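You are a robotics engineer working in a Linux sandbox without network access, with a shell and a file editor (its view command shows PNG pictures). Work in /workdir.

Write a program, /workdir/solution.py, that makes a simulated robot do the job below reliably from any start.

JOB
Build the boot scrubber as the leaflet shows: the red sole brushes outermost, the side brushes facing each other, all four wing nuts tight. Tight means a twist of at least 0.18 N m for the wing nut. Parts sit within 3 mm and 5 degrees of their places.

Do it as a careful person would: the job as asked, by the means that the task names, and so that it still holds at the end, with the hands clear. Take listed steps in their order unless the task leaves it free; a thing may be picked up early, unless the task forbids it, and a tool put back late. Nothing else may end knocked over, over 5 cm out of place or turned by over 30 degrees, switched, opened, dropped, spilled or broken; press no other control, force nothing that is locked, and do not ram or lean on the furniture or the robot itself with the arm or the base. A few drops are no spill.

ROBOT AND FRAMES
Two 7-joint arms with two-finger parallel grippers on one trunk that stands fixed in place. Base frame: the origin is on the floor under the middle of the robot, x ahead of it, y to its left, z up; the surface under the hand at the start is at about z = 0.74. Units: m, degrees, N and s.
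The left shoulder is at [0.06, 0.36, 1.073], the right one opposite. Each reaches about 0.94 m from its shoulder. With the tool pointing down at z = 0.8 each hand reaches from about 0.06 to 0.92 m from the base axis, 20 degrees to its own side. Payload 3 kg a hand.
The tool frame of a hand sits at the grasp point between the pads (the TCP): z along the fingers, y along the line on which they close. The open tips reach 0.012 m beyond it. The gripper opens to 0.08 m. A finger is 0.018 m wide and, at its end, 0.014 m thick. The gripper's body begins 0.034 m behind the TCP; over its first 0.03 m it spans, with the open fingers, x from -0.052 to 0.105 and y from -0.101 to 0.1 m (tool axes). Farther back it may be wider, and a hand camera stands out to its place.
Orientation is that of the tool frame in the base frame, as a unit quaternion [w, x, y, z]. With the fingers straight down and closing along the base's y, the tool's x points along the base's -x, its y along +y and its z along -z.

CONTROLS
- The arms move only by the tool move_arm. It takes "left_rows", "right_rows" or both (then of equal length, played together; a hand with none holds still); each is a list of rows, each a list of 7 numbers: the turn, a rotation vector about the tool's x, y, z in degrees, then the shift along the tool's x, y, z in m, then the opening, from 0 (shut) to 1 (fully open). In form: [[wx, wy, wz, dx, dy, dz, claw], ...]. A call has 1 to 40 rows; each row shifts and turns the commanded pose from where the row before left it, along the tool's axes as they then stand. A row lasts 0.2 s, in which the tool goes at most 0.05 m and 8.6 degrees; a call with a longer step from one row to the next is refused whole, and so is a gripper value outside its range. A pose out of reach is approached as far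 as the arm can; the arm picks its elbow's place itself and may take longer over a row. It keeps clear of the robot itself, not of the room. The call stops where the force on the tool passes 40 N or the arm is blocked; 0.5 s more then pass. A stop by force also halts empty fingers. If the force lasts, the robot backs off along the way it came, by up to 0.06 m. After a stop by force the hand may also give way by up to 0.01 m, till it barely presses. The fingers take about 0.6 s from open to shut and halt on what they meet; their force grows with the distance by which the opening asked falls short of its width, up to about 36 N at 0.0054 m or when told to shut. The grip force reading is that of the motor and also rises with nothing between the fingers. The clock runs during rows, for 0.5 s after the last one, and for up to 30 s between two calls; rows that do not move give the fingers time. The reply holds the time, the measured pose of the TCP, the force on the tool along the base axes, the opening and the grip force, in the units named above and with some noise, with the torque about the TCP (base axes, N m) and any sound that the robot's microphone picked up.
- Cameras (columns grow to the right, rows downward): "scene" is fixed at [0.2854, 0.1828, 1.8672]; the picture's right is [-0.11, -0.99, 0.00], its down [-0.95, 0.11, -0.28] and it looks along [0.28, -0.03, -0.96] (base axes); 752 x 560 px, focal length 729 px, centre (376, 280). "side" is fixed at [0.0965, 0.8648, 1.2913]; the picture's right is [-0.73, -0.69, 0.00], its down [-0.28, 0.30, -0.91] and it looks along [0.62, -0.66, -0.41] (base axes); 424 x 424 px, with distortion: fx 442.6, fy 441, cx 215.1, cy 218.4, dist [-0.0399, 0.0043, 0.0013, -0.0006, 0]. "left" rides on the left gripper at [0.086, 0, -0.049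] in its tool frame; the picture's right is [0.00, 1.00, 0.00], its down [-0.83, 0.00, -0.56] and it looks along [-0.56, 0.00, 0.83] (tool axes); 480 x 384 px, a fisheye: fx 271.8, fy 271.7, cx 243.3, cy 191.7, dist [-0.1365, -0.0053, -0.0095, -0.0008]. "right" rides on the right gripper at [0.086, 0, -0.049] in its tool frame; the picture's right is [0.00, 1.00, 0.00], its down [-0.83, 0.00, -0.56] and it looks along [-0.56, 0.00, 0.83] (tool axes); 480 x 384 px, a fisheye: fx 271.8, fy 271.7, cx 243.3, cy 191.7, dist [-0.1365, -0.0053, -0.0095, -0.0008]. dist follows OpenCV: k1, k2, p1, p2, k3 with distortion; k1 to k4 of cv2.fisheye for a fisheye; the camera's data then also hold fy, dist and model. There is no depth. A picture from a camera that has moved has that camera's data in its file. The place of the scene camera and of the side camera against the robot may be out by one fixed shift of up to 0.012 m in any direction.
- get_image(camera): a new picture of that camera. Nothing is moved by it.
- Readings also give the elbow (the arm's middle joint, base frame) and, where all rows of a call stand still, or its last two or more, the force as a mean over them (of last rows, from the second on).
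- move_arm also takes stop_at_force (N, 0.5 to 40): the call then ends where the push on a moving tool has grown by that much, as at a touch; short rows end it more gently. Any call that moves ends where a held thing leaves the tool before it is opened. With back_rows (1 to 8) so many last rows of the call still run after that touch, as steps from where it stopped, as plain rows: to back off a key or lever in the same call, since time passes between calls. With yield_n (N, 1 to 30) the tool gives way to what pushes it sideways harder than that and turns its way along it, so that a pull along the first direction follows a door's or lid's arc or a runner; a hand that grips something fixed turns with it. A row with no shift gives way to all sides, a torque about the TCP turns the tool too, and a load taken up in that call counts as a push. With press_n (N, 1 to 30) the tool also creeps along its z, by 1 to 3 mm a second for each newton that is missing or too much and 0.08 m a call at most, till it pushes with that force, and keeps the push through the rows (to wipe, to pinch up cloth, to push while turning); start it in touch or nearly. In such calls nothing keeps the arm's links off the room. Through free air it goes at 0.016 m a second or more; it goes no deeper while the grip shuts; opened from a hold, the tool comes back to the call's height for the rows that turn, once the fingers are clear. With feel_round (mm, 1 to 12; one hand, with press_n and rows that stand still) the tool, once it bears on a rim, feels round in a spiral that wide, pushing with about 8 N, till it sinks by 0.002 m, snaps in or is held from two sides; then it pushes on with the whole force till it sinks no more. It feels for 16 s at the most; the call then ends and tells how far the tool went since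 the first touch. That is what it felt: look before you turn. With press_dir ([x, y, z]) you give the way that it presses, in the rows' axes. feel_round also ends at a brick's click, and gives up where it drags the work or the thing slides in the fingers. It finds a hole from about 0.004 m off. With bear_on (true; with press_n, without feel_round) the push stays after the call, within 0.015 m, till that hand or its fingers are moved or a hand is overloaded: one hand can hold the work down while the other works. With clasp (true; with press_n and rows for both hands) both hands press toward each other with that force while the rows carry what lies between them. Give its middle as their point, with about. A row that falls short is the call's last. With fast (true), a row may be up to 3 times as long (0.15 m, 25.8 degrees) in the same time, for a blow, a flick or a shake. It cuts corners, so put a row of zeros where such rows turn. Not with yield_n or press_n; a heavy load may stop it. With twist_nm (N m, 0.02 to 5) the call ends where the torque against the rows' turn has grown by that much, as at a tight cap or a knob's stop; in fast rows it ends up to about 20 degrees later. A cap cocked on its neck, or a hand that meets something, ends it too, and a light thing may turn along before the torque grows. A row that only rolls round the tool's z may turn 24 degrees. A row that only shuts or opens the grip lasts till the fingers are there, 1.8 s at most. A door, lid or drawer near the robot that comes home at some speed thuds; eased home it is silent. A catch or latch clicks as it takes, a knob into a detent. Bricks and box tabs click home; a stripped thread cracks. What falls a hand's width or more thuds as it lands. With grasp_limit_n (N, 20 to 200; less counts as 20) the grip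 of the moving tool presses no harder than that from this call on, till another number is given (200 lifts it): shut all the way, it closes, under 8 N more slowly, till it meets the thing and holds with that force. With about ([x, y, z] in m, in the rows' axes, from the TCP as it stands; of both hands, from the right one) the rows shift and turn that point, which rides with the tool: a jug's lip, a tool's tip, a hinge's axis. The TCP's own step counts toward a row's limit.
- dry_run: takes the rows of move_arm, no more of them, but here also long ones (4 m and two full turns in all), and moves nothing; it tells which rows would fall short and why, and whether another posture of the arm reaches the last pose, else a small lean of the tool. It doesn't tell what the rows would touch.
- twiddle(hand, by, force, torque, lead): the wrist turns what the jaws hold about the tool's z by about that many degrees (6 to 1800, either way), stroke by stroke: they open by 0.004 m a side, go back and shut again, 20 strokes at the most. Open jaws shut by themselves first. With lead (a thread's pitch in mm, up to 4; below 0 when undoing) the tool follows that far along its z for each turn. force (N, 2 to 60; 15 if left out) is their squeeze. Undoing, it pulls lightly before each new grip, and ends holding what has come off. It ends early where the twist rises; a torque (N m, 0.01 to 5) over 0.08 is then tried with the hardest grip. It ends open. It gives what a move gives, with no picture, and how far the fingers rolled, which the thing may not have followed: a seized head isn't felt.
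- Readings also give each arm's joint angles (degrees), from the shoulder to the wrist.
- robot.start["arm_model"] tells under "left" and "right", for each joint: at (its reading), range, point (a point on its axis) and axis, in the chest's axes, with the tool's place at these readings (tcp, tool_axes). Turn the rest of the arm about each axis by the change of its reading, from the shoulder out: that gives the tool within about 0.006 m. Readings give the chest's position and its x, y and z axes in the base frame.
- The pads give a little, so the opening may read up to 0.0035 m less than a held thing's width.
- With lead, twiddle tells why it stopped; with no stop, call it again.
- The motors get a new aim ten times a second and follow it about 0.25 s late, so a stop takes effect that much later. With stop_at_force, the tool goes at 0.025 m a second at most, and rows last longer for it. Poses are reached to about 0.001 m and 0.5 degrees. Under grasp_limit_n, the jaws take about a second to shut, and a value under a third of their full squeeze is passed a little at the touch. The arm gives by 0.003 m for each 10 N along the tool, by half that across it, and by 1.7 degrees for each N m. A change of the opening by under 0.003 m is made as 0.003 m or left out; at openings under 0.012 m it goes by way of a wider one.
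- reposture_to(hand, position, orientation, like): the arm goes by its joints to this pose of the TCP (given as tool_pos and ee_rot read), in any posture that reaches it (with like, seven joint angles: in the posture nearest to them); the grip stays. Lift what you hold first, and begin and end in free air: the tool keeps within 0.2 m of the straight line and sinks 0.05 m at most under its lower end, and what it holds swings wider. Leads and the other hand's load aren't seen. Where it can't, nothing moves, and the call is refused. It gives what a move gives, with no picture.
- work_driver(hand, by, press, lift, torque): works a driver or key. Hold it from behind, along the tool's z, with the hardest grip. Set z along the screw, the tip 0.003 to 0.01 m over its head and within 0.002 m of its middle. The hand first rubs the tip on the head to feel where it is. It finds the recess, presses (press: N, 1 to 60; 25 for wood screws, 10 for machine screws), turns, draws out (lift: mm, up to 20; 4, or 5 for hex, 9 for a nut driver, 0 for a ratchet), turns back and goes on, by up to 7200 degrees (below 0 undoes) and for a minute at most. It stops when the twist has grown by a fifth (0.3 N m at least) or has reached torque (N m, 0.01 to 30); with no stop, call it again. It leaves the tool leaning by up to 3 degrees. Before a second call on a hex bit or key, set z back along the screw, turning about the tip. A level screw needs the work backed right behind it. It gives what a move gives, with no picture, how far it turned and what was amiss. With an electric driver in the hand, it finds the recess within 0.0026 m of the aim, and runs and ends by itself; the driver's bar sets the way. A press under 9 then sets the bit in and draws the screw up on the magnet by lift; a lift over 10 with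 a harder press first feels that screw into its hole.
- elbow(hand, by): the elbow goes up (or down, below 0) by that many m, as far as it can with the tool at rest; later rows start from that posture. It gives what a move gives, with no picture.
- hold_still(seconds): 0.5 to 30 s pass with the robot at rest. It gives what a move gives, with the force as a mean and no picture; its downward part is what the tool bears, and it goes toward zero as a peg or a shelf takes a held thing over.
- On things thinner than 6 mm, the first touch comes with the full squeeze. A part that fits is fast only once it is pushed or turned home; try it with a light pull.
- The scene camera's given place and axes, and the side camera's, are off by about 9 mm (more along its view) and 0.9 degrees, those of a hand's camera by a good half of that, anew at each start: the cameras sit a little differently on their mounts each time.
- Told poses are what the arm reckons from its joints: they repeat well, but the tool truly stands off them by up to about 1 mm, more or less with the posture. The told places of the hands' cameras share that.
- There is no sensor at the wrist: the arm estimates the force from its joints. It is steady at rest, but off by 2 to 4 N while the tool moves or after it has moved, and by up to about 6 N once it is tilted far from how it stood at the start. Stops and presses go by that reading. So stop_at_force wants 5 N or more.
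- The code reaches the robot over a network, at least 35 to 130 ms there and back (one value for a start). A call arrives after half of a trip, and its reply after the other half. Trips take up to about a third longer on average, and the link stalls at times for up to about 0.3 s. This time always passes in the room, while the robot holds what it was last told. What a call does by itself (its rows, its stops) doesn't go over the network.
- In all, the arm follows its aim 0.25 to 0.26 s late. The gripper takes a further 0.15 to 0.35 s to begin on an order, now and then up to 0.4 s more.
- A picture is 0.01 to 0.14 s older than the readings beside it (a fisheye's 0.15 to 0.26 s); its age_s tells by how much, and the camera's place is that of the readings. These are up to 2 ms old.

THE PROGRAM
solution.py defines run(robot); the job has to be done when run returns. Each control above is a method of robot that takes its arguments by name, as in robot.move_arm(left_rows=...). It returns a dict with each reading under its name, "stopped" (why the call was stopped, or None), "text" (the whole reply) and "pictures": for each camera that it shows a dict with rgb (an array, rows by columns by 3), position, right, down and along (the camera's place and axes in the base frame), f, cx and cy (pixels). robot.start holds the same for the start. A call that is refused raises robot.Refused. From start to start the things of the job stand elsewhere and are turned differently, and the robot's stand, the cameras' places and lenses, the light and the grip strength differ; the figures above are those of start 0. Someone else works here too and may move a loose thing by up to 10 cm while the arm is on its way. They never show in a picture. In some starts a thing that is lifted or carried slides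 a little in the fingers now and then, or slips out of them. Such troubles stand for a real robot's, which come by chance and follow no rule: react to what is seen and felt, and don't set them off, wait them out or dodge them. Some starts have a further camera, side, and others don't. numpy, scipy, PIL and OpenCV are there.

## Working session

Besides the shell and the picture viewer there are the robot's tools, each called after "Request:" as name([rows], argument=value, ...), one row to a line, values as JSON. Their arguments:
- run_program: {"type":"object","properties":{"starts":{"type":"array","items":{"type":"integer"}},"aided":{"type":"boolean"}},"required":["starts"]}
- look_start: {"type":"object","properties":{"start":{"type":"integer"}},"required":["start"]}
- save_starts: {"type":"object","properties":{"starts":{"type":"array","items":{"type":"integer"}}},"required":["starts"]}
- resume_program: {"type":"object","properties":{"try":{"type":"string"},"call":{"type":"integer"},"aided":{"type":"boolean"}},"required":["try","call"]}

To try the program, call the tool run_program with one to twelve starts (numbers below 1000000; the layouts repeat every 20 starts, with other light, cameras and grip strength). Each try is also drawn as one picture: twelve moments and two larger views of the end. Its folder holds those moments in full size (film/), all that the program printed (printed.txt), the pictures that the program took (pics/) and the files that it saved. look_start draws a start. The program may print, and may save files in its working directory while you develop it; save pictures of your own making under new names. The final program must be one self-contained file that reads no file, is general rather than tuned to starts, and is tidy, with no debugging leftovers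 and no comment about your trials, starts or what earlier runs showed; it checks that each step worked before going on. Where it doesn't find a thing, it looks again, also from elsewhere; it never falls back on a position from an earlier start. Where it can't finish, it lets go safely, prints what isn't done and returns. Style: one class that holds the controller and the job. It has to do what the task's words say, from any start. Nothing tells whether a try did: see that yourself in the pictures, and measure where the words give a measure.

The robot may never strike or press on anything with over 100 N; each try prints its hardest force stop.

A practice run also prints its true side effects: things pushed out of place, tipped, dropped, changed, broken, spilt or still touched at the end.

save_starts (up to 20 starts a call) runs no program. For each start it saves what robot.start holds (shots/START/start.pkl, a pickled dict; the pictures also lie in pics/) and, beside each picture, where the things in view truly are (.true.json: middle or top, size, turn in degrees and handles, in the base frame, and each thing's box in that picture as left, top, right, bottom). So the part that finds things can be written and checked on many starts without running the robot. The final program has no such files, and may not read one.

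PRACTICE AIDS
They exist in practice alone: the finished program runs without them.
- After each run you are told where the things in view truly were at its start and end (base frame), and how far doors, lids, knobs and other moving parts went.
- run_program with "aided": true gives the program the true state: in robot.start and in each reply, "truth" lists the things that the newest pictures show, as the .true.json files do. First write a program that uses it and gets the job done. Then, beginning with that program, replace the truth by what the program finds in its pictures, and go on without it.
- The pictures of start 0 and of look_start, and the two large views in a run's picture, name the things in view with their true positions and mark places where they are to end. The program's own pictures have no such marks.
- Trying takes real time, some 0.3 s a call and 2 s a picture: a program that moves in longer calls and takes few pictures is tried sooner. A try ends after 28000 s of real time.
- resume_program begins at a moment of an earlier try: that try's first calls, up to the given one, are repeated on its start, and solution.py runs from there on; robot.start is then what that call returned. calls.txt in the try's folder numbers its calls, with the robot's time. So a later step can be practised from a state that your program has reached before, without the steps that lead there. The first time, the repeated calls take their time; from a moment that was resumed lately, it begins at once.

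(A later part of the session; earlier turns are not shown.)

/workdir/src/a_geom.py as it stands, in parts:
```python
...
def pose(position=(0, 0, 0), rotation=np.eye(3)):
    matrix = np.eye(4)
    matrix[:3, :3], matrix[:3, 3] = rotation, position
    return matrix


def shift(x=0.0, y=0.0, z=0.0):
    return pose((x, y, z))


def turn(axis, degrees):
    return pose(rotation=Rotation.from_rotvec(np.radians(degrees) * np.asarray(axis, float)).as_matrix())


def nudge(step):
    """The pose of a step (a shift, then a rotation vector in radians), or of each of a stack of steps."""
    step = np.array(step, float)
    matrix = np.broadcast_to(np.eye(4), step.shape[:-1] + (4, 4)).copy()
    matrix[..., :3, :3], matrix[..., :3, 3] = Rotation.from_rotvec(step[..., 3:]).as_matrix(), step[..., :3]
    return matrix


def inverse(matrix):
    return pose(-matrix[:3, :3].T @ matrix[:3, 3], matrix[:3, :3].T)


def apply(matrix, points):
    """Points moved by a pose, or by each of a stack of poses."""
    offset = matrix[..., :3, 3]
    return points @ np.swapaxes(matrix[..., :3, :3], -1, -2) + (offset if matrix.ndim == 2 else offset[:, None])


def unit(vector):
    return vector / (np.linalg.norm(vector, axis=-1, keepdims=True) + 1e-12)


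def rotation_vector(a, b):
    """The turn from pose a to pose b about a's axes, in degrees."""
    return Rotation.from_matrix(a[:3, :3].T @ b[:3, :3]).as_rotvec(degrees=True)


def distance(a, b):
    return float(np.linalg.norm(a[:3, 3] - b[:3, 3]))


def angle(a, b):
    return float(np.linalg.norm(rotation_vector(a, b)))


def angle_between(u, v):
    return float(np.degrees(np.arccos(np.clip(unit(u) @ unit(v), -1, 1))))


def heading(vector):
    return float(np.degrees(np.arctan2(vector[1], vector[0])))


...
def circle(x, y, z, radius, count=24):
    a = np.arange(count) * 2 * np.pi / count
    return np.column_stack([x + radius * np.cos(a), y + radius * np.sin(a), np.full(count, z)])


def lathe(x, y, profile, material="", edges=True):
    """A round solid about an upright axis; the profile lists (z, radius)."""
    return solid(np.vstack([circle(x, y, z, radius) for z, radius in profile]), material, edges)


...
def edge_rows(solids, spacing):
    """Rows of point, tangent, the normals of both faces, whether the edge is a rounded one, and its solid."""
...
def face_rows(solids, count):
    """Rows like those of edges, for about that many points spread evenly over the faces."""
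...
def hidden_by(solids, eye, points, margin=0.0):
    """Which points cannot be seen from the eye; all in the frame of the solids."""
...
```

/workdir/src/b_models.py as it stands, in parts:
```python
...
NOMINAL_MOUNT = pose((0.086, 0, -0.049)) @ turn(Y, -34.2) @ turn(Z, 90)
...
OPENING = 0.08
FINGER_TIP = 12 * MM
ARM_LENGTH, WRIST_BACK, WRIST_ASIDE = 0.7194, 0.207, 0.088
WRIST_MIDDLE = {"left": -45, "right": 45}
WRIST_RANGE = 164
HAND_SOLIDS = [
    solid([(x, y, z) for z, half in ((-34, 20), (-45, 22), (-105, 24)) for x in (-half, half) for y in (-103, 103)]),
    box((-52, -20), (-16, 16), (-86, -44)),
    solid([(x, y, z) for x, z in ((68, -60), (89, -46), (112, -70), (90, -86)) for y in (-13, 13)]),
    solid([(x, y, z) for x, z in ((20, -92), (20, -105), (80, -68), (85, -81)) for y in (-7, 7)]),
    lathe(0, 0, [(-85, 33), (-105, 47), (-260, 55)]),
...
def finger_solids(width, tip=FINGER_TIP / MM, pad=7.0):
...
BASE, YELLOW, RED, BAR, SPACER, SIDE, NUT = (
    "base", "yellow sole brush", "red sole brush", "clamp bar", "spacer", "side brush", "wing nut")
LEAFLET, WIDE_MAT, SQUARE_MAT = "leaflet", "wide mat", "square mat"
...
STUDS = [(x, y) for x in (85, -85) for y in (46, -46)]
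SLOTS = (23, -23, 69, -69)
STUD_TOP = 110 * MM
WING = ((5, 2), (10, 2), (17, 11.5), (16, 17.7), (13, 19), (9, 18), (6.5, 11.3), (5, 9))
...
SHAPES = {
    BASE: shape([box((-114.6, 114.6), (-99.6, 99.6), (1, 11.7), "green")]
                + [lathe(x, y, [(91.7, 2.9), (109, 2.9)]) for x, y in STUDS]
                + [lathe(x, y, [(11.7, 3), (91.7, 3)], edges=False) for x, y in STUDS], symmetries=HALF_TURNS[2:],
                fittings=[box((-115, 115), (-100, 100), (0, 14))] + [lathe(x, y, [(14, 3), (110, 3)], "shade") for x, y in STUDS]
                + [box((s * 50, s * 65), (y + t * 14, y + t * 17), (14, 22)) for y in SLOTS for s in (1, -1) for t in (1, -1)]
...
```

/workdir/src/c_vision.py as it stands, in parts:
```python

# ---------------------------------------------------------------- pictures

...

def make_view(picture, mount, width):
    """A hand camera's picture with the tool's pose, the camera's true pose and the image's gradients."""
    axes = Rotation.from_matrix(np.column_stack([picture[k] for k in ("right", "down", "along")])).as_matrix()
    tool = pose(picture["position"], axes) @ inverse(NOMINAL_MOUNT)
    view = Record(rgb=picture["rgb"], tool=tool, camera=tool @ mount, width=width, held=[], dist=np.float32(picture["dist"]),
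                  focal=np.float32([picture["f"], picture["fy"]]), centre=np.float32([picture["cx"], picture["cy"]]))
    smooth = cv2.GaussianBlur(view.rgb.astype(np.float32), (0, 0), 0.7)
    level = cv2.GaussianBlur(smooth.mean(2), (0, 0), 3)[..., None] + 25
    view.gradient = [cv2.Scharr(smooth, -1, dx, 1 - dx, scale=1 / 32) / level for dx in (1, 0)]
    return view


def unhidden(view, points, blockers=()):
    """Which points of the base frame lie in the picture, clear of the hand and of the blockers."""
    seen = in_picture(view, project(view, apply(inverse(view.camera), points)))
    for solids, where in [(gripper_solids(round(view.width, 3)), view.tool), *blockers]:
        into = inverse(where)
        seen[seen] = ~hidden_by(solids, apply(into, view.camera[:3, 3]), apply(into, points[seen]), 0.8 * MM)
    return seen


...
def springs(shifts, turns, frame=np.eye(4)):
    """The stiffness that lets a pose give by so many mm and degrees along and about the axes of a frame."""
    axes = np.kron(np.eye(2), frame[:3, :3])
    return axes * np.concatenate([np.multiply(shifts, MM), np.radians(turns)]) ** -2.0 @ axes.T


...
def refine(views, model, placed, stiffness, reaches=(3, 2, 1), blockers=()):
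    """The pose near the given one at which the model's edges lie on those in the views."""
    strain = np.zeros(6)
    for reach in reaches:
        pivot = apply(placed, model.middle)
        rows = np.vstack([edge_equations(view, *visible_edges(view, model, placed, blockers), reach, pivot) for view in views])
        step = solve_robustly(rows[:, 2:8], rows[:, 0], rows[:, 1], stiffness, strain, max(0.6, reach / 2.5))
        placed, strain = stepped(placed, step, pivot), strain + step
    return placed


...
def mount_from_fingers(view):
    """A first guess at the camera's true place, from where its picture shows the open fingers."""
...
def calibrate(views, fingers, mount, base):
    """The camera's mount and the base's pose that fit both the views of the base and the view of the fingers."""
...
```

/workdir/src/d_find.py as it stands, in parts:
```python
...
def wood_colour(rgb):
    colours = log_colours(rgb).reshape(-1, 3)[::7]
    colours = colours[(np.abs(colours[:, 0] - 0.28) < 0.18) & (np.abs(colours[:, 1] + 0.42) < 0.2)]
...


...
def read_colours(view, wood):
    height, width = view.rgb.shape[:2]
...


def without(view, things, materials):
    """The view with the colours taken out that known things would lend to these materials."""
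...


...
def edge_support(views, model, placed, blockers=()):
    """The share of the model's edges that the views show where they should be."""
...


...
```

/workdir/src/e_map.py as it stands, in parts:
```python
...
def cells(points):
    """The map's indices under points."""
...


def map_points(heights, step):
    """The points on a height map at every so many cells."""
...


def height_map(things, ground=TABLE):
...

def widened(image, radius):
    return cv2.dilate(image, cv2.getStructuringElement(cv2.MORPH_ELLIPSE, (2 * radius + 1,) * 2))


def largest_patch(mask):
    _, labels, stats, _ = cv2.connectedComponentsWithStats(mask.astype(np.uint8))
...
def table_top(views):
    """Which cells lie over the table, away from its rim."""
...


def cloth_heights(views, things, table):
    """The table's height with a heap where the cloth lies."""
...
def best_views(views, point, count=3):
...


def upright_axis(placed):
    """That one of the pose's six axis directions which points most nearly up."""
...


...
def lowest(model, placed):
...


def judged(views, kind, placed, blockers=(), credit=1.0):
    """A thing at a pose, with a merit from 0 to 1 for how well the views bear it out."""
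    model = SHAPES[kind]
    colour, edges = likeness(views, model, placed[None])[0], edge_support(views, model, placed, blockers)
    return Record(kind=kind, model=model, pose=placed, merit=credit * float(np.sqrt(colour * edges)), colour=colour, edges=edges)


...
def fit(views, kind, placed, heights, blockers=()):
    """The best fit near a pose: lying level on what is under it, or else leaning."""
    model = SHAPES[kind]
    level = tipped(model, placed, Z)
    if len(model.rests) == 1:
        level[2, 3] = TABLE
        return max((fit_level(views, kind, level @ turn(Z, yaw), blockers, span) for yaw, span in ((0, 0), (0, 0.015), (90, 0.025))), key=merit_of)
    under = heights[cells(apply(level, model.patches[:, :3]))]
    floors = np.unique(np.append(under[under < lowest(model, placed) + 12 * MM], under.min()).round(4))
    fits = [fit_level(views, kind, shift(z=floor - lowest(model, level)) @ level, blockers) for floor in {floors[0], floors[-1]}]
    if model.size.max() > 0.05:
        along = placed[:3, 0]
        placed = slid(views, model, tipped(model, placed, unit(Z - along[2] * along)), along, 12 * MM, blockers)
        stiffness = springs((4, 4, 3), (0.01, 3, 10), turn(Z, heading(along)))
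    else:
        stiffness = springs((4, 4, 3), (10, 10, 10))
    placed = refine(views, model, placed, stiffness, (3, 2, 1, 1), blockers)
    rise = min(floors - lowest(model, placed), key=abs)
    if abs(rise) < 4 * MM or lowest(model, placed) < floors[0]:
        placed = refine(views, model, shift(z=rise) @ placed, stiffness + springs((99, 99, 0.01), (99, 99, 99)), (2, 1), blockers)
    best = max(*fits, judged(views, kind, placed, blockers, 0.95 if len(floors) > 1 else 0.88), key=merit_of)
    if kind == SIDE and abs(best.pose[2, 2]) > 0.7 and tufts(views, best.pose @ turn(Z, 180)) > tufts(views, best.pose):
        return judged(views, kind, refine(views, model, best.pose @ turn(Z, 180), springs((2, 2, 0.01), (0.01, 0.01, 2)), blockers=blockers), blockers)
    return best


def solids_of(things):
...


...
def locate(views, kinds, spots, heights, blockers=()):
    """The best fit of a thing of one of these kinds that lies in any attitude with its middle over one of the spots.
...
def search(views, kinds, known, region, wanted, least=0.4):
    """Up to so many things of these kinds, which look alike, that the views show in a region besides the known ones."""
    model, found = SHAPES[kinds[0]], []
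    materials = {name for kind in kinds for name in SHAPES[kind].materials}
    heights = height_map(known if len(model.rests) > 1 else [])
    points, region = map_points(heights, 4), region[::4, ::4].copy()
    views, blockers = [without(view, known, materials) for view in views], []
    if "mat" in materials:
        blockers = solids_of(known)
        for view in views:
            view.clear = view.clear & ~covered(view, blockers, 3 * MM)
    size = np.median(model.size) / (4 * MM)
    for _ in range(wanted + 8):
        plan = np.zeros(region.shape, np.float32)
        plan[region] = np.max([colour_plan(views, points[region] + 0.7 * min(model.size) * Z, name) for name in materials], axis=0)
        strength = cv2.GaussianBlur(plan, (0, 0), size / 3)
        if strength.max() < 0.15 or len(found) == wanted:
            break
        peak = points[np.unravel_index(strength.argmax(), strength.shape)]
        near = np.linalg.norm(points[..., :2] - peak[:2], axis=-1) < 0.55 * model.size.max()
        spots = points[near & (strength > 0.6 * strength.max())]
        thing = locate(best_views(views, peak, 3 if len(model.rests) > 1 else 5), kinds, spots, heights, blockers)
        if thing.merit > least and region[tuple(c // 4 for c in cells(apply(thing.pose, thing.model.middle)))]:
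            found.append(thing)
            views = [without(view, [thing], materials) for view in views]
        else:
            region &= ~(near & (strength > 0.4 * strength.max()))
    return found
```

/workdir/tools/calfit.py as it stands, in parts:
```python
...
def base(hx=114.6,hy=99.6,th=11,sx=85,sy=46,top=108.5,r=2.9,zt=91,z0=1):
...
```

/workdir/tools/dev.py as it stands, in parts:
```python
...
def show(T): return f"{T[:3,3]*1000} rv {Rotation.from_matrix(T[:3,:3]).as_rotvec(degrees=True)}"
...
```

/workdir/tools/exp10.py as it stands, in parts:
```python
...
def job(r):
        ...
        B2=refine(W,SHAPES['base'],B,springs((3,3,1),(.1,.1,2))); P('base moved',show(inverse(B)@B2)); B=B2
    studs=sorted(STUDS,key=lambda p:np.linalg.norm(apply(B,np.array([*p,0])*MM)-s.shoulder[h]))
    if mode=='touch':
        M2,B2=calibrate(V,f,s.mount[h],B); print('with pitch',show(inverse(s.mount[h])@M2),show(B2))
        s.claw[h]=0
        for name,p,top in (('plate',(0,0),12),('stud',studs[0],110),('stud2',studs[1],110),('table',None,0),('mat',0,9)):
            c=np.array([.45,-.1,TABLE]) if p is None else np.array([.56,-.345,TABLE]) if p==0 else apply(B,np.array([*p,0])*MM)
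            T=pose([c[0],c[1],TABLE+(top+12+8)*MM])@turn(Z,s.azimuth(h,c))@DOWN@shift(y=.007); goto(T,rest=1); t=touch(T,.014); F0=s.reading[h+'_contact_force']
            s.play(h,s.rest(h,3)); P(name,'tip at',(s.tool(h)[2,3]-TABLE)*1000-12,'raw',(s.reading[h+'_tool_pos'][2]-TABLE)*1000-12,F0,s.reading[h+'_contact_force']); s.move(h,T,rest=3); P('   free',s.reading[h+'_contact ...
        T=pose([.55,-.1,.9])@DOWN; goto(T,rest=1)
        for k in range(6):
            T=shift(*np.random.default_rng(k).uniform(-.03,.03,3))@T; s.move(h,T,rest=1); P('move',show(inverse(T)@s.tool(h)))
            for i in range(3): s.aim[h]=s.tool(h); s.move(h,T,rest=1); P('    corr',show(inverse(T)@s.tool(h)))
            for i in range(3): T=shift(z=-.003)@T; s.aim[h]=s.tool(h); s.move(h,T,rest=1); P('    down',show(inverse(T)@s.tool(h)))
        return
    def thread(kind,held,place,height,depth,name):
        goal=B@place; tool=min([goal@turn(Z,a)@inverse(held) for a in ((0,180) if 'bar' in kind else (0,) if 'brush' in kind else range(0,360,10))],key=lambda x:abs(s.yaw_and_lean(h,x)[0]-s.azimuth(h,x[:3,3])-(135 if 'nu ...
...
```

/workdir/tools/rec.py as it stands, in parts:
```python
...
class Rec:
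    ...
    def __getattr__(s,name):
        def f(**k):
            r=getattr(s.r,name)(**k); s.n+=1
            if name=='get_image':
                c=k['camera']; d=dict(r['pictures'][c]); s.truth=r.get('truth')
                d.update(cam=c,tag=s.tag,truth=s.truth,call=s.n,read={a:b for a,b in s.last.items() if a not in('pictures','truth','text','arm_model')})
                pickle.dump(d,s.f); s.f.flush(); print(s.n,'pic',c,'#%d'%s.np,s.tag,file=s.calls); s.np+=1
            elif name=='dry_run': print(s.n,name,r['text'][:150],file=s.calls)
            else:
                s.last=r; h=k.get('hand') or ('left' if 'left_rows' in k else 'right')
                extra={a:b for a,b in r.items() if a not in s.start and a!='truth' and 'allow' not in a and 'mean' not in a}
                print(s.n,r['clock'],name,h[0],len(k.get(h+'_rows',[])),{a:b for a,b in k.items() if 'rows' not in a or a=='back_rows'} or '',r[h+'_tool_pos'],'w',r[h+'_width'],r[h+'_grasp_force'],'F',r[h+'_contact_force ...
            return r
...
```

```bash
cd /workdir; python - <<'E'
p='src/e_map.py'; s=open(p).read()
s=s.replace('''    floors = np.unique(np.append(under[under < lowest(model, placed) + 12 * MM], under.min()).round(4))
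''','''    under = np.sort(np.append(under[under < lowest(model, placed) + 12 * MM], under.min())).round(4)
    floors = np.unique(under[int(0.7 * len(under)):])
''')
s=s.replace('''    rise = min(floors - lowest(model, placed), key=abs)
    if abs(rise) < 4 * MM or lowest(model, placed) < floors[0]:''','''    rise = min(np.unique(under) - lowest(model, placed), key=abs)
    if abs(rise) < 4 * MM or lowest(model, placed) < under[0]:''')
s=s.replace("0.95 if len(floors) > 1 else 0.88","0.95 if under[-1] > under[0] else 0.88")
s=s.replace('''def widened(image, radius):
    return cv2.dilate(image, cv2.getStructuringElement(cv2.MORPH_ELLIPSE, (2 * radius + 1,) * 2))
''','''def widened(image, radius):
    """The image with its high parts grown by so many cells, or shrunk for a radius below zero."""
    kernel = cv2.getStructuringElement(cv2.MORPH_ELLIPSE if radius < 5 else cv2.MORPH_RECT, (2 * abs(radius) + 1,) * 2)
    return (cv2.dilate if radius > 0 else cv2.erode)(image, kernel)
''')
s=s.replace('''def judged(views''','''def middle_of(thing):
    return apply(thing.pose, thing.model.middle)


def thing_at(kind, placed, merit=1.0):
    return Record(kind=kind, model=SHAPES[kind], pose=placed, merit=merit)


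def judged(views''')
s=s.replace("cells(apply(thing.pose, thing.model.middle))","cells(middle_of(thing))")
s+='''

def sorted_out(views, base, fitted, table, least):
    """The scenery and the loose parts that the views show besides the base and the parts fitted to it."""
    def wanted(kinds):
        return sum(len(PLACES[kind]) for kind in kinds) - sum(thing.kind in kinds for thing in fitted)

    known, long_parts = [base, *fitted], []
    scenery = search(views, [LEAFLET], known, table, 1, 0.3)
    for kind in (RED, YELLOW, BAR, SIDE):
        long_parts += search(views, [kind], known + scenery + long_parts, table, wanted([kind]), 0.3)
    scenery += search(views, [WIDE_MAT, SQUARE_MAT], known + scenery + long_parts, table, 2, 0.3)
    heights = height_map(known + scenery)
    long_parts = [fit(best_views(views, middle_of(thing)), thing.kind, thing.pose, heights) for thing in long_parts]
    return scenery, long_parts + search(views, [SPACER, NUT], known + scenery + long_parts, table, wanted([SPACER, NUT]), least)


def neighbours(thing, things):
    return [other for other in things if other is not thing and distance(other.pose, thing.pose) < 0.25]


def fit_again(views, thing, others, radius):
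    """The thing fitted to close views, in whatever attitude it lies within the radius of where it was."""
    heights = height_map(others)
    points = map_points(heights, 2)
    spots = points[np.linalg.norm(points[..., :2] - middle_of(thing)[:2], axis=-1) < radius]
    views, blockers = [without(view, others, set(thing.model.materials)) for view in views], solids_of(others)
    return max(locate(views, [thing.kind], spots, heights, blockers), fit(views, thing.kind, thing.pose, heights, blockers), key=merit_of)
'''
open(p,'w').write(s)
p='src/b_models.py'; s=open(p).read()
s=s.replace('lathe(x, y, [(14, 3), (110, 3)], "shade")','lathe(x, y, [(14, 4), (110, 4)], "shade")')
s=s.replace("STUD_TOP = 110 * MM","STUD_TOP, RIB_TOP = 110 * MM, 22 * MM")
s+='''
# The leaflet's steps in their order: where each kind of part sits on the base.
PLACES = {
    YELLOW: [shift(0, y * MM, 14 * MM) for y in SLOTS[:2]],
    RED: [shift(0, y * MM, 14 * MM) for y in SLOTS[2:]],
    BAR: [shift(side * 85 * MM, 0, 28 * MM) @ turn(Z, 90) for side in (1, -1)],
    SPACER: [shift(x * MM, y * MM, 38 * MM) for x, y in STUDS],
    SIDE: [shift(side * 85 * MM, 0, 60 * MM) @ turn(Z, side * 90) for side in (1, -1)],
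    NUT: [shift(x * MM, y * MM, 96 * MM) for x, y in STUDS],
}
'''
open(p,'w').write(s)
E
cat > src/f_grips.py <<'E'


# ---------------------------------------------------------------- grips, and room for the hand

# Pairs of a choice and its cost: clearance around the hand, how deep on the pads a part sits, and how much wider
# than the part the fingers open (all in mm).
CLEARANCES = ((7, 0.5), (4, 1.5), (2, 4), (1, 10), (0, 30), (-2, np.inf))
DEPTHS = ((11, 0), (8, 0.2), (6, 0.5), (4.4, 1), (3.2, 2))
SLACKS = ((16, 0), (10, 1), (6, 3), (4, 6))
GRIP_HEIGHT = {YELLOW: 11, RED: 11, BAR: 7, SPACER: 14, SIDE: 24, NUT: 7.5}


def outline(solids, spacing):
    """Points on the edges of solids and on those of their faces that look along z."""
    faces = face_rows(solids, int(sum(body.hull.area for body in solids) / (spacing * MM) ** 2))
    return np.vstack([faces[faces[:, 8] > 0.3, :3], faces[::8, :3], *(body.corners for body in solids)])


PALM_POINTS = outline(HAND_SOLIDS, 4)


@lru_cache(maxsize=None)
def hand_points(opening, width):
    """Points on the hand with its fingers opened by so many mm, and on the way of their tips to another width."""
    fingers = finger_solids(opening * MM)
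    tips = [(x, side * y, FINGER_TIP / MM) for x in np.linspace(-9, 9, 7) for side in (1, -1)
            for y in np.linspace(width / 2 + 0.5, opening / 2 + 14, 9)]
    return np.vstack([PALM_POINTS, edge_rows(fingers, 3)[:, :3], *(body.corners for body in fingers), np.array(tips) * MM])


def room_maps(heights):
    return [(widened(heights, radius), cost) for radius, cost in CLEARANCES]


def crowding(maps, points):
    """The cost of how near points come to what stands on the table."""
    cost = 0
    for heights, price in maps:
        points = points[points[:, 2] < heights[cells(points)] + 2 * MM]
        if len(points) == 0:
            break
        cost = price
    return cost


def is_long(kind):
    return SHAPES[kind].size[0] > 0.1


def upright(thing):
    """That one of the thing's equivalent poses in which it stands most nearly upright."""
    return max((thing.pose @ symmetry for symmetry in thing.model.symmetries), key=lambda placed: round(placed[2, 2], 3))


def tilt_of(thing):
    return angle_between(upright(thing)[:3, 2], Z)


def hold_on(kind, up, closing, along=0.0, pitch=0.0, depth=11.0):
    """The tool's pose in a part's frame when it comes from one side of the part and closes along a direction."""
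    contact = SHAPES[kind].middle.copy()
    if kind == NUT and abs(closing[2]) < 0.5:
        contact[2] = (13.5 if abs(closing[0]) > 0.5 else GRIP_HEIGHT[NUT]) * MM
    elif up[2] > 0.9:
        contact[2] = GRIP_HEIGHT[kind] * MM
    down = unit(closing * (up @ closing) - up)
    aside = max(0, 9 - depth) * np.clip(pitch / 35, -1, 1) * MM
    return (pose(contact, np.column_stack([np.cross(closing, down), closing, down])) @ shift(x=along) @ turn(Y, pitch)
            @ shift(aside, 0, depth * MM - FINGER_TIP))


def grips(thing):
    """The ways to take hold of a thing, the plainest first. The fingers may come rolled, and then turn it straight."""
    placed, long = upright(thing), is_long(thing.kind)
    up = placed[:3, :3].T @ (upright_axis(placed) if upright_axis(placed)[2] > 0.9 else Z)
    closings = [side * axis for axis in np.eye(3) for side in (1, -1) if abs(axis @ up) < 0.45 and thing.model.size @ axis < 0.07]
    if thing.kind == SPACER and up[2] > 0.9:
        closings = list(circle(0, 0, 0, 1))
    alongs = [(step * 14 * MM, abs(step)) for step in range(-4, 5)] if long else [(0, 0)]
    pitches = [(pitch, abs(pitch) / 10) for pitch in (0, 12, -12, 24, -24) + (() if long else (36, 42))]
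    rolls = [(roll, abs(roll)) for roll in ((0, 7, -7, 14, -14) if long else (0,))]
    for choices in sorted(product(alongs, pitches, DEPTHS, rolls), key=lambda choices: sum(cost for _, cost in choices)):
        (along, pitch, depth, roll), costs = zip(*choices)
        for closing in closings:
            hold = hold_on(thing.kind, up, closing, along, pitch, depth)
            yield Record(held=thing_at(thing.kind, inverse(hold)), tool=placed @ hold @ turn(X, roll), cost=sum(costs),
                         width=round(np.ptp(thing.model.corners @ closing) / MM))


def landing(held, width):
    """The cost and the pose, over the origin of the table's top, with which the tool best sets a held part down."""
    options = []
    for pitch in range(-30, 49, 6):
        tool = turn(Y, pitch) @ DOWN
        part = thing_at(held.kind, tool @ held.pose)
        tilt, bottom = tilt_of(part), lowest(part.model, part.pose)
        fall = max(0, bottom + 2.5 * MM - apply(tool, hand_points(width, width))[:, 2].min())
        askew = min(tilt, abs(tilt - 90), 180 - tilt) * (5 if is_long(held.kind) else 1)
        cost = 20 * round(tilt / 90) + (askew / 10) ** 2 + fall / MM + abs(pitch) / 30
        options.append((cost, pose([*-middle_of(part)[:2], fall - bottom]) @ tool))
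    return min(options, key=lambda option: option[0])


def can_pass_over(held):
    """Whether a long part is held level and far enough towards one end for the other hand to take the other."""
    return is_long(held.kind) and abs(held.pose[0, 0]) > 0.995 and middle_of(held)[0] < -40 * MM


def is_at(thing, seat):
    """Whether a part is where a pose would have it, as nearly as pictures tell."""
    if is_long(thing.kind):
        return any(distance(thing.pose @ symmetry, seat) < 3 * MM and angle(thing.pose @ symmetry, seat) < 4 for symmetry in thing.model.symmetries)
    offset = (inverse(seat) @ upright(thing))[:3, 3]
    return np.hypot(*offset[:2]) < 3 * MM and -3 * MM < offset[2] < (8 if thing.kind == NUT else 3) * MM and tilt_of(thing) < 12
E
cat > src/k_motion.py <<'E'


# ---------------------------------------------------------------- the controller and the job

SIDES = {"left": 1, "right": -1}
OTHER = {"left": "right", "right": "left"}
CARRYING_HEIGHT = 0.91
TRIES = 7


class Scrubber:
    """The controller of both arms and the job that they do. A step that fails raises RuntimeError."""

    def __init__(self, robot):
        self.robot = robot
        self.reading = robot.start
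        chest = pose(robot.start["chest position"], np.transpose(robot.start["chest axes"]))
        self.shoulder = {hand: apply(chest, np.array(robot.start["arm_model"][hand]["point"][0])) for hand in HANDS}
        self.biases = {hand: [] for hand in HANDS}
        self.aim = {hand: self.tool(hand) for hand in HANDS}
        self.opening = {hand: OPENING for hand in HANDS}
        self.mount = {hand: NOMINAL_MOUNT for hand in HANDS}
        self.held = {hand: None for hand in HANDS}
        self.wood = {}
        self.ground, self.table = TABLE, None
        self.base, self.base_seen_by = None, None
        self.scenery, self.loose, self.fitted = [], [], []
        self.surveys, self.surveyed = 0, False
        self.failed_grips, self.false_finds = [], []

    # ------------------------------------------------------------ the arms

    def tool(self, hand):
        """The measured pose of the tool, in the same reckoning as its camera's pictures."""
        w, x, y, z = self.reading[hand + "_ee_rot"]
        bias = np.mean(self.biases[hand] or [0 * Z], axis=0)
        return pose(self.reading[hand + "_tool_pos"] + bias, Rotation.from_quat([x, y, z, w]).as_matrix())

    def width(self, hand):
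        return self.reading[hand + "_width"]

    def azimuth(self, hand, point):
        return heading(point - self.shoulder[hand])

    def yaw_and_lean(self, hand, tool):
        """The tool's yaw, wound as the wrist can take it, and its lean from straight down."""
        x, y, z, w = Rotation.from_matrix(tool[:3, :3] @ DOWN[:3, :3].T).as_quat()
        middle = self.azimuth(hand, tool[:3, 3]) + WRIST_MIDDLE[hand]
        yaw = middle + (np.degrees(2 * np.arctan2(z, w)) - middle + 180) % 360 - 180
        return yaw, 2 * np.arctan2(np.hypot(x, y), np.hypot(z, w)) * unit(np.array([w * x + z * y, w * y - z * x, 0]))

    def spare_reach(self, hand, tool):
        """How much further the arm could stretch at this pose."""
        flange = tool[:3, 3] - WRIST_BACK * tool[:3, 2] - self.shoulder[hand]
        along = flange @ tool[:3, 2]
        return ARM_LENGTH - np.hypot(along, np.linalg.norm(flange - along * tool[:3, 2]) - WRIST_ASIDE)

    def strain(self, hand, tool):
        """The cost of a pose for an arm: it grows towards the arm's limits and is infinite beyond them."""
        spare = self.spare_reach(hand, tool)
        if spare < 4 * MM:
            return np.inf
        yaw, lean = self.yaw_and_lean(hand, tool)
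        yaw -= self.azimuth(hand, tool[:3, 3])
        wind = WRIST_RANGE - abs(yaw - WRIST_MIDDLE[hand])
        crossed = max(0, -SIDES[hand] * tool[1, 3] - 0.05)
        return np.inf if wind < 8 else (200 * max(0, 0.03 - spare) + max(0, 40 - wind) / 10 + abs(yaw) / 180
                                        + np.linalg.norm(lean) + 10 * crossed)

    def poses_along(self, hand, goals, step=0.045, swing=8.0):
        """The aim and the poses, so many m and degrees apart, that lead from it through the goals."""
        poses = [self.aim[hand]]
        for goal in goals:
            start = poses[-1]
            (yaw0, lean0), (yaw1, lean1) = self.yaw_and_lean(hand, start), self.yaw_and_lean(hand, goal)
            turned = abs(yaw1 - yaw0) + np.degrees(np.linalg.norm(lean1 - lean0))
            count = int(np.ceil(max(distance(start, goal) / step, turned / swing) - 1e-6))
            poses += [pose(start[:3, 3] + t * (goal[:3, 3] - start[:3, 3])) @ turn(Z, yaw0 + t * (yaw1 - yaw0))
                      @ nudge([0, 0, 0, *(lean0 + t * (lean1 - lean0))]) @ DOWN for t in np.arange(1, count + 1) / count]
        return poses

    def rows(self, hand, poses):
        claw = min(1.0, self.opening[hand] / OPENING)
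        return [[*map(float, rotation_vector(a, b)), *map(float, (inverse(a) @ b)[:3, 3]), claw] for a, b in zip(poses, poses[1:])]

    def play(self, hand, poses, **options):
        """Runs the rows from the aim through the poses, and tells whether a touch or a twist ended them."""
        for first in range(0, len(poses) - 1, 40):
            part = poses[first:first + 41]
            self.reading = self.robot.move_arm(**{hand + "_rows": self.rows(hand, part)}, **options)
            short = any("out of reach" in key for key in self.reading)
            halted = self.reading["stopped"] or short
            self.aim[hand] = self.tool(hand) if halted or "press_n" in options else part[-1]
            if self.held[hand] and self.width(hand) < 3 * MM:
                raise RuntimeError(f"the {self.held[hand].kind} slipped out of the {hand} hand")
            if short or halted and not options:
                raise RuntimeError(f"the {hand} arm fell short of its aim ({self.reading['stopped'] or 'out of reach'})")
            if halted:
                return True
        return False

    def move(self, hand, *goals, step=0.045):
        """Moves through free air and comes to rest; what the arm is then off is taken into the aim."""
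        poses = self.poses_along(hand, goals, step)
        self.play(hand, poses + poses[-1:] * 2)
        aim, tool = self.aim[hand], self.tool(hand)
        gain = 1.0 if distance(aim, tool) > 1.5 * MM or angle(aim, tool) > 1 else 0.3
        self.aim[hand] = aim @ nudge(gain * np.array([*(inverse(aim) @ tool)[:3, 3], *np.radians(rotation_vector(aim, tool))]))

    def feel_towards(self, hand, goal, force=8):
        """Moves slowly till the goal or a touch, and tells how far from the goal it ended."""
        touched = self.play(hand, self.poses_along(hand, [goal], 3 * MM), stop_at_force=force)
        return distance(self.aim[hand], goal) if touched else 0.0

    def set_fingers(self, hand, opening):
        self.opening[hand] = opening
        self.play(hand, [self.aim[hand]] * 2)

    def can_move(self, hand, *goals):
        rows = self.rows(hand, self.poses_along(hand, goals, 0.2, 40))
        return not rows or "in reach" in self.robot.dry_run(**{hand + "_rows": rows})["text"]

    def outer_points(self, hand):
        """Points on the hand and on what it holds, in the tool's frame."""
        held, opening = self.held[hand], round(max(self.width(hand), self.opening[hand]) / MM)
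        points = hand_points(opening, opening)
        return np.vstack([points, apply(held.pose, np.vstack([held.model.points, held.model.corners]))]) if held else points

    def route(self, hand, goal):
        """The stations on a clear way to a goal: straight, or else up, across as far back as is needed, and down."""
        heights, points = widened(self.heights(), 12), self.outer_points(hand)

        def is_clear(poses):
            swept = apply(np.array(poses), points)
            return (swept[..., 2] > heights[cells(swept)] + 12 * MM).all()

        if not self.held[hand] and is_clear(self.poses_along(hand, [goal], 0.015, 5)):
            return [goal]
        for back, height in product((0, 0.05, 0.1, 0.16, 0.24), (CARRYING_HEIGHT, CARRYING_HEIGHT + 0.05)):
            start, end = (shift(z=max(0, height - tool[2, 3])) @ tool for tool in (self.aim[hand], goal))
            limit = max(start[0, 3], end[0, 3]) - back
            stations = [start, *(shift(x=min(0, limit - tool[0, 3])) @ tool for tool in (start, end)), end]
            if is_clear(self.poses_along(hand, stations, 0.015, 5)[len(self.poses_along(hand, [start], 0.015, 5)) - 1:]):
                break
        return [*stations, goal]

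    def travel(self, hand, goal):
        self.move(hand, *self.route(hand, goal))

    def park(self, hand):
        place = shift(0.33, SIDES[hand] * 0.5, 1.05) @ DOWN
        if distance(self.aim[hand], place) > 0.02:
            self.opening[hand] = OPENING
            self.travel(hand, place)

    # ------------------------------------------------------------ looking

    def assembly(self):
        return [self.base] + [thing_at(part.kind, self.base.pose @ part.pose) for part in self.fitted] if self.base else []

    def things(self):
        return self.assembly() + self.scenery + self.loose

    def heights(self, left_out=()):
        return height_map([thing for thing in self.things() if all(thing is not other for other in left_out)], self.ground)

    def look(self, hand):
        """A new view from a hand that stands still."""
        view = make_view(self.robot.get_image(camera=hand)["pictures"][hand], self.mount[hand], self.width(hand))
        before = self.tool(hand)
        self.biases[hand].append(view.tool[:3, 3] - self.reading[hand + "_tool_pos"])
        self.aim[hand] = pose(self.tool(hand)[:3, 3] - before[:3, 3]) @ self.aim[hand]
        if hand in self.wood:
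            read_colours(view, self.wood[hand])
        return view

    def viewpoint(self, hand, target, back, swing):
        """A tool pose in reach that shows a point from that far, swung so many degrees from the arm's own direction."""
        for pitch in (0, -5, -10):
            attitude = turn(Z, self.azimuth(hand, target) - SIDES[hand] * swing) @ turn(Y, pitch) @ DOWN
            camera = attitude @ NOMINAL_MOUNT @ turn(X, 7)
            tool = pose(target - back * camera[:3, 2] - camera[:3, 3]) @ attitude
            if self.spare_reach(hand, tool) > 0.015:
                break
        while self.spare_reach(hand, tool) < 0.015:
            tool = pose(0.005 * unit(self.shoulder[hand] - tool[:3, 3])) @ tool
        return tool

    def look_at(self, hand, thing, back, swings):
        """A view of a thing with the first of these swings, and from about so far, that is clear and unhidden."""
        heights, points = widened(self.heights(), 12), self.outer_points(hand)
        target, surface = middle_of(thing), apply(thing.pose, thing.model.patches[:100:3, :3])
        blockers = [] if thing is self.base else solids_of(neighbours(thing, self.things()))
        options = []
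        for (rank, swing), further in product(enumerate(swings), (0, 0.03, 0.06, 0.12)):
            tool = self.viewpoint(hand, target, back + further, swing)
            eye, swept = (tool @ NOMINAL_MOUNT)[:3, 3], apply(tool, points)
            hidden = sum(hidden_by(solids, apply(inverse(where), eye), apply(inverse(where), surface + MM * Z)).mean() for solids, where in blockers)
            touching = (swept[:, 2] < heights[cells(swept)] + 12 * MM).any()
            options.append((rank + 30 * further + 15 * hidden + 100 * touching, tool))
        self.travel(hand, min(options, key=lambda option: option[0])[1])
        return self.look(hand)

    def look_around(self, hand, thing, back):
        """Two views of a thing from different sides."""
        self.park(OTHER[hand])
        if not self.held[hand]:
            self.opening[hand] = OPENING
        return [self.look_at(hand, thing, back, swings) for swings in ((0, -20, 20), (75, -75, 100))]

    def scan(self, hand):
        """Views of the hand's half of the table, from other places than the last time."""
        ahead, inward, height, yaw = ((0, 0, 1.02, 0), (0.04, 0.06, 0.97, 20), (-0.05, -0.05, 1.05, -20))[self.surveys % 3]
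        self.park(OTHER[hand])
        self.opening[hand], views = OPENING, []
        for x, y in ((0.42, 0.44), (0.70, 0.44), (0.70, 0.13), (0.42, 0.13)):
            self.travel(hand, shift(x + ahead, SIDES[hand] * (y - inward), height) @ turn(Z, SIDES[hand] * yaw) @ turn(Y, 8) @ DOWN)
            views.append(self.look(hand))
        return views

    def find_base(self, views):
        found = search(views, [BASE], [], table_top(views), 1, 0.15)
        if not found:
            raise RuntimeError("the base is not to be seen")
        if self.base:
            found[0].pose = min((found[0].pose, found[0].pose @ turn(Z, 180)), key=lambda placed: angle(placed, self.base.pose))
        self.base, self.base_seen_by = found[0], None

    def calibrate_cameras(self, scans):
        """Finds how each camera truly sits on its hand, from views of the base and of the hand's own fingers."""
        fingers = {}
        for hand, views in scans.items():
            fingers[hand] = Record(**{**vars(views[0]), "gradient": gradient_of(np.mean([view.rgb for view in views], axis=0))})
            self.mount[hand] = mount_from_fingers(fingers[hand])
            self.wood[hand] = np.median([wood_colour(view.rgb) for view in views], axis=0)
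            for view in views:
                view.camera = view.tool @ self.mount[hand]
                read_colours(view, self.wood[hand])
        self.find_base(scans["left"] + scans["right"])
        for hand in ("right", "left"):
            self.park(OTHER[hand])
            views = scans[hand] + [self.look_at(hand, self.base, 0.26, [swing]) for swing in (-75, 0, 75)]
            self.mount[hand], self.base.pose = calibrate(views, fingers[hand], self.mount[hand], self.base.pose)
            for view in views:
                view.camera = view.tool @ self.mount[hand]
            if edge_support(views, self.base.model, self.base.pose) < 0.4:
                self.wood = {}
                raise RuntimeError(f"the {hand} camera's pictures of the base do not agree")

    def survey(self):
        """Looks over the whole table and finds everything on it anew."""
        scans = {hand: self.scan(hand) for hand in HANDS}
        views = scans["left"] + scans["right"]
        self.surveys += 1
        if self.wood and self.base:
            self.find_base(views)
        else:
            self.calibrate_cameras(scans)
        self.table = table_top(views)
        self.scenery, self.loose = sorted_out(views, self.base, self.assembly()[1:], self.table, 0.36 if self.surveys == 1 else 0.28)
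        self.ground = cloth_heights(views, self.things(), self.table)
        self.surveyed = True

    def measure_base(self, hand):
        """Takes the base's pose anew with the hand that is to work on it, and gives the views."""
        views = self.look_around(hand, self.base, 0.25)
        blockers = solids_of(self.assembly()[1:] + neighbours(self.base, self.loose))
        hidden = [blockers + ([(self.held[hand].model.solids, view.tool @ self.held[hand].pose) for view in views] if self.held[hand] else [])]
        placed = refine(views, self.base.model, self.base.pose, springs((5, 5, 0.01), (0.01, 0.01, 3)), (6, 4, 2, 1, 1), hidden[0])
        support = edge_support(views, self.base.model, placed, hidden[0])
        self.note("base", hand, show(inverse(self.base.pose) @ placed), support)
        if support < 0.35:
            raise RuntimeError("the base is not where it was")
        self.base.pose, self.base_seen_by = placed, hand
        return views

    def inspect(self, hand, thing):
        """Takes a loose part's pose anew from close by, and gives the views."""
        views = self.look_around(hand, thing, 0.2 if is_long(thing.kind) else 0.16)
        found = fit_again(views, thing, neighbours(thing, self.things()), 15 * MM)
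        self.note("inspect", thing.kind, found.merit, show(found.pose), "moved", distance(found.pose, thing.pose) / MM)
        if found.merit < 0.38:
            self.false_finds.append(middle_of(thing))
            raise RuntimeError(f"the {thing.kind} is not where it was")
        thing.pose = found.pose
        return views

    def check_hold(self, hand):
        """Looks at the part in the hand, takes up where it has slid to, if it has, and gives the view."""
        view, held = self.look(hand), self.held[hand]
        expected, stiffness = view.tool @ held.pose, springs((3, 0.1, 3), (0.1, 5, 0.1), view.tool)
        fits = [refine([view], held.model, expected, stiffness, reaches) for reaches in ((2, 1, 1), (12, 8, 5, 3, 2, 1, 1))]
        near, far = (judged([view], held.kind, placed) for placed in fits)
        found = far if far.merit > 1.1 * near.merit else near
        self.note("hold", held.kind, near.merit, far.merit, show(inverse(view.tool) @ found.pose @ inverse(held.pose)))
        if np.linalg.norm(middle_of(found) - apply(expected, held.model.middle)) > 2 * MM or angle(found.pose, expected) > (1.5 if is_long(held.kind) else 5):
            held.pose = inverse(view.tool) @ found.pose
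        return view
E
python - <<'E'
p='/workdir/src/c_vision.py'; s=open(p).read()
old=s[s.index("def make_view"):s.index("def unhidden")]
new='''def gradient_of(rgb):
    """The image's slopes to the right and downward, relative to its brightness."""
    smooth = cv2.GaussianBlur(rgb.astype(np.float32), (0, 0), 0.7)
    level = cv2.GaussianBlur(smooth.mean(2), (0, 0), 3)[..., None] + 25
    return [cv2.Scharr(smooth, -1, dx, 1 - dx, scale=1 / 32) / level for dx in (1, 0)]


def make_view(picture, mount, width):
    """A hand camera's picture with the tool's pose, the camera's true pose and the image's gradients."""
    axes = Rotation.from_matrix(np.column_stack([picture[k] for k in ("right", "down", "along")])).as_matrix()
    tool = pose(picture["position"], axes) @ inverse(NOMINAL_MOUNT)
    return Record(rgb=picture["rgb"], gradient=gradient_of(picture["rgb"]), tool=tool, camera=tool @ mount, width=width, held=[],
                  focal=np.float32([picture["f"], picture["fy"]]), centre=np.float32([picture["cx"], picture["cy"]]),
                  dist=np.float32(picture["dist"]))


'''
open(p,'w').write(s.replace(old,new))
E
grep -h dry_run runs/00*/calls2.txt | cut -c1-200 | sort -k3 | awk '{$1="";print}' | uniq | head -5; grep -h "dry_run" runs/00[2-6]*/printed.txt | head -3 | cut -c1-300;  grep -h -i "in reach" runs/00[2-6]*/printed.txt | head -3 | cut -c1-300; grep -h -i "fall short\|falls short\|out of reach" runs/00[2-6]*/printed.txt | head -3 | cut -c1-400
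```

```text
right hand would fall short: row 1 (row 1: the arm is stretched; short by 0.211 m and 0.0 degrees; no clear posture reaches the last pose from here)
{'stopped': None, 'text': 'right hand would fall short: row 2 (row 2: joint 7 at its end (1 is at the shoulder); short by 0.0 m and 24.0 degrees; another posture of the arm reaches the last pose)', 'right hand would fall short': 'row 2 (row 2: joint 7 at its end (1 is at the shoulder); short by 0.0 m and 24.0 degrees; another posture of the arm reaches the last pose)', 'truth': [{'name': 'scrubber
```

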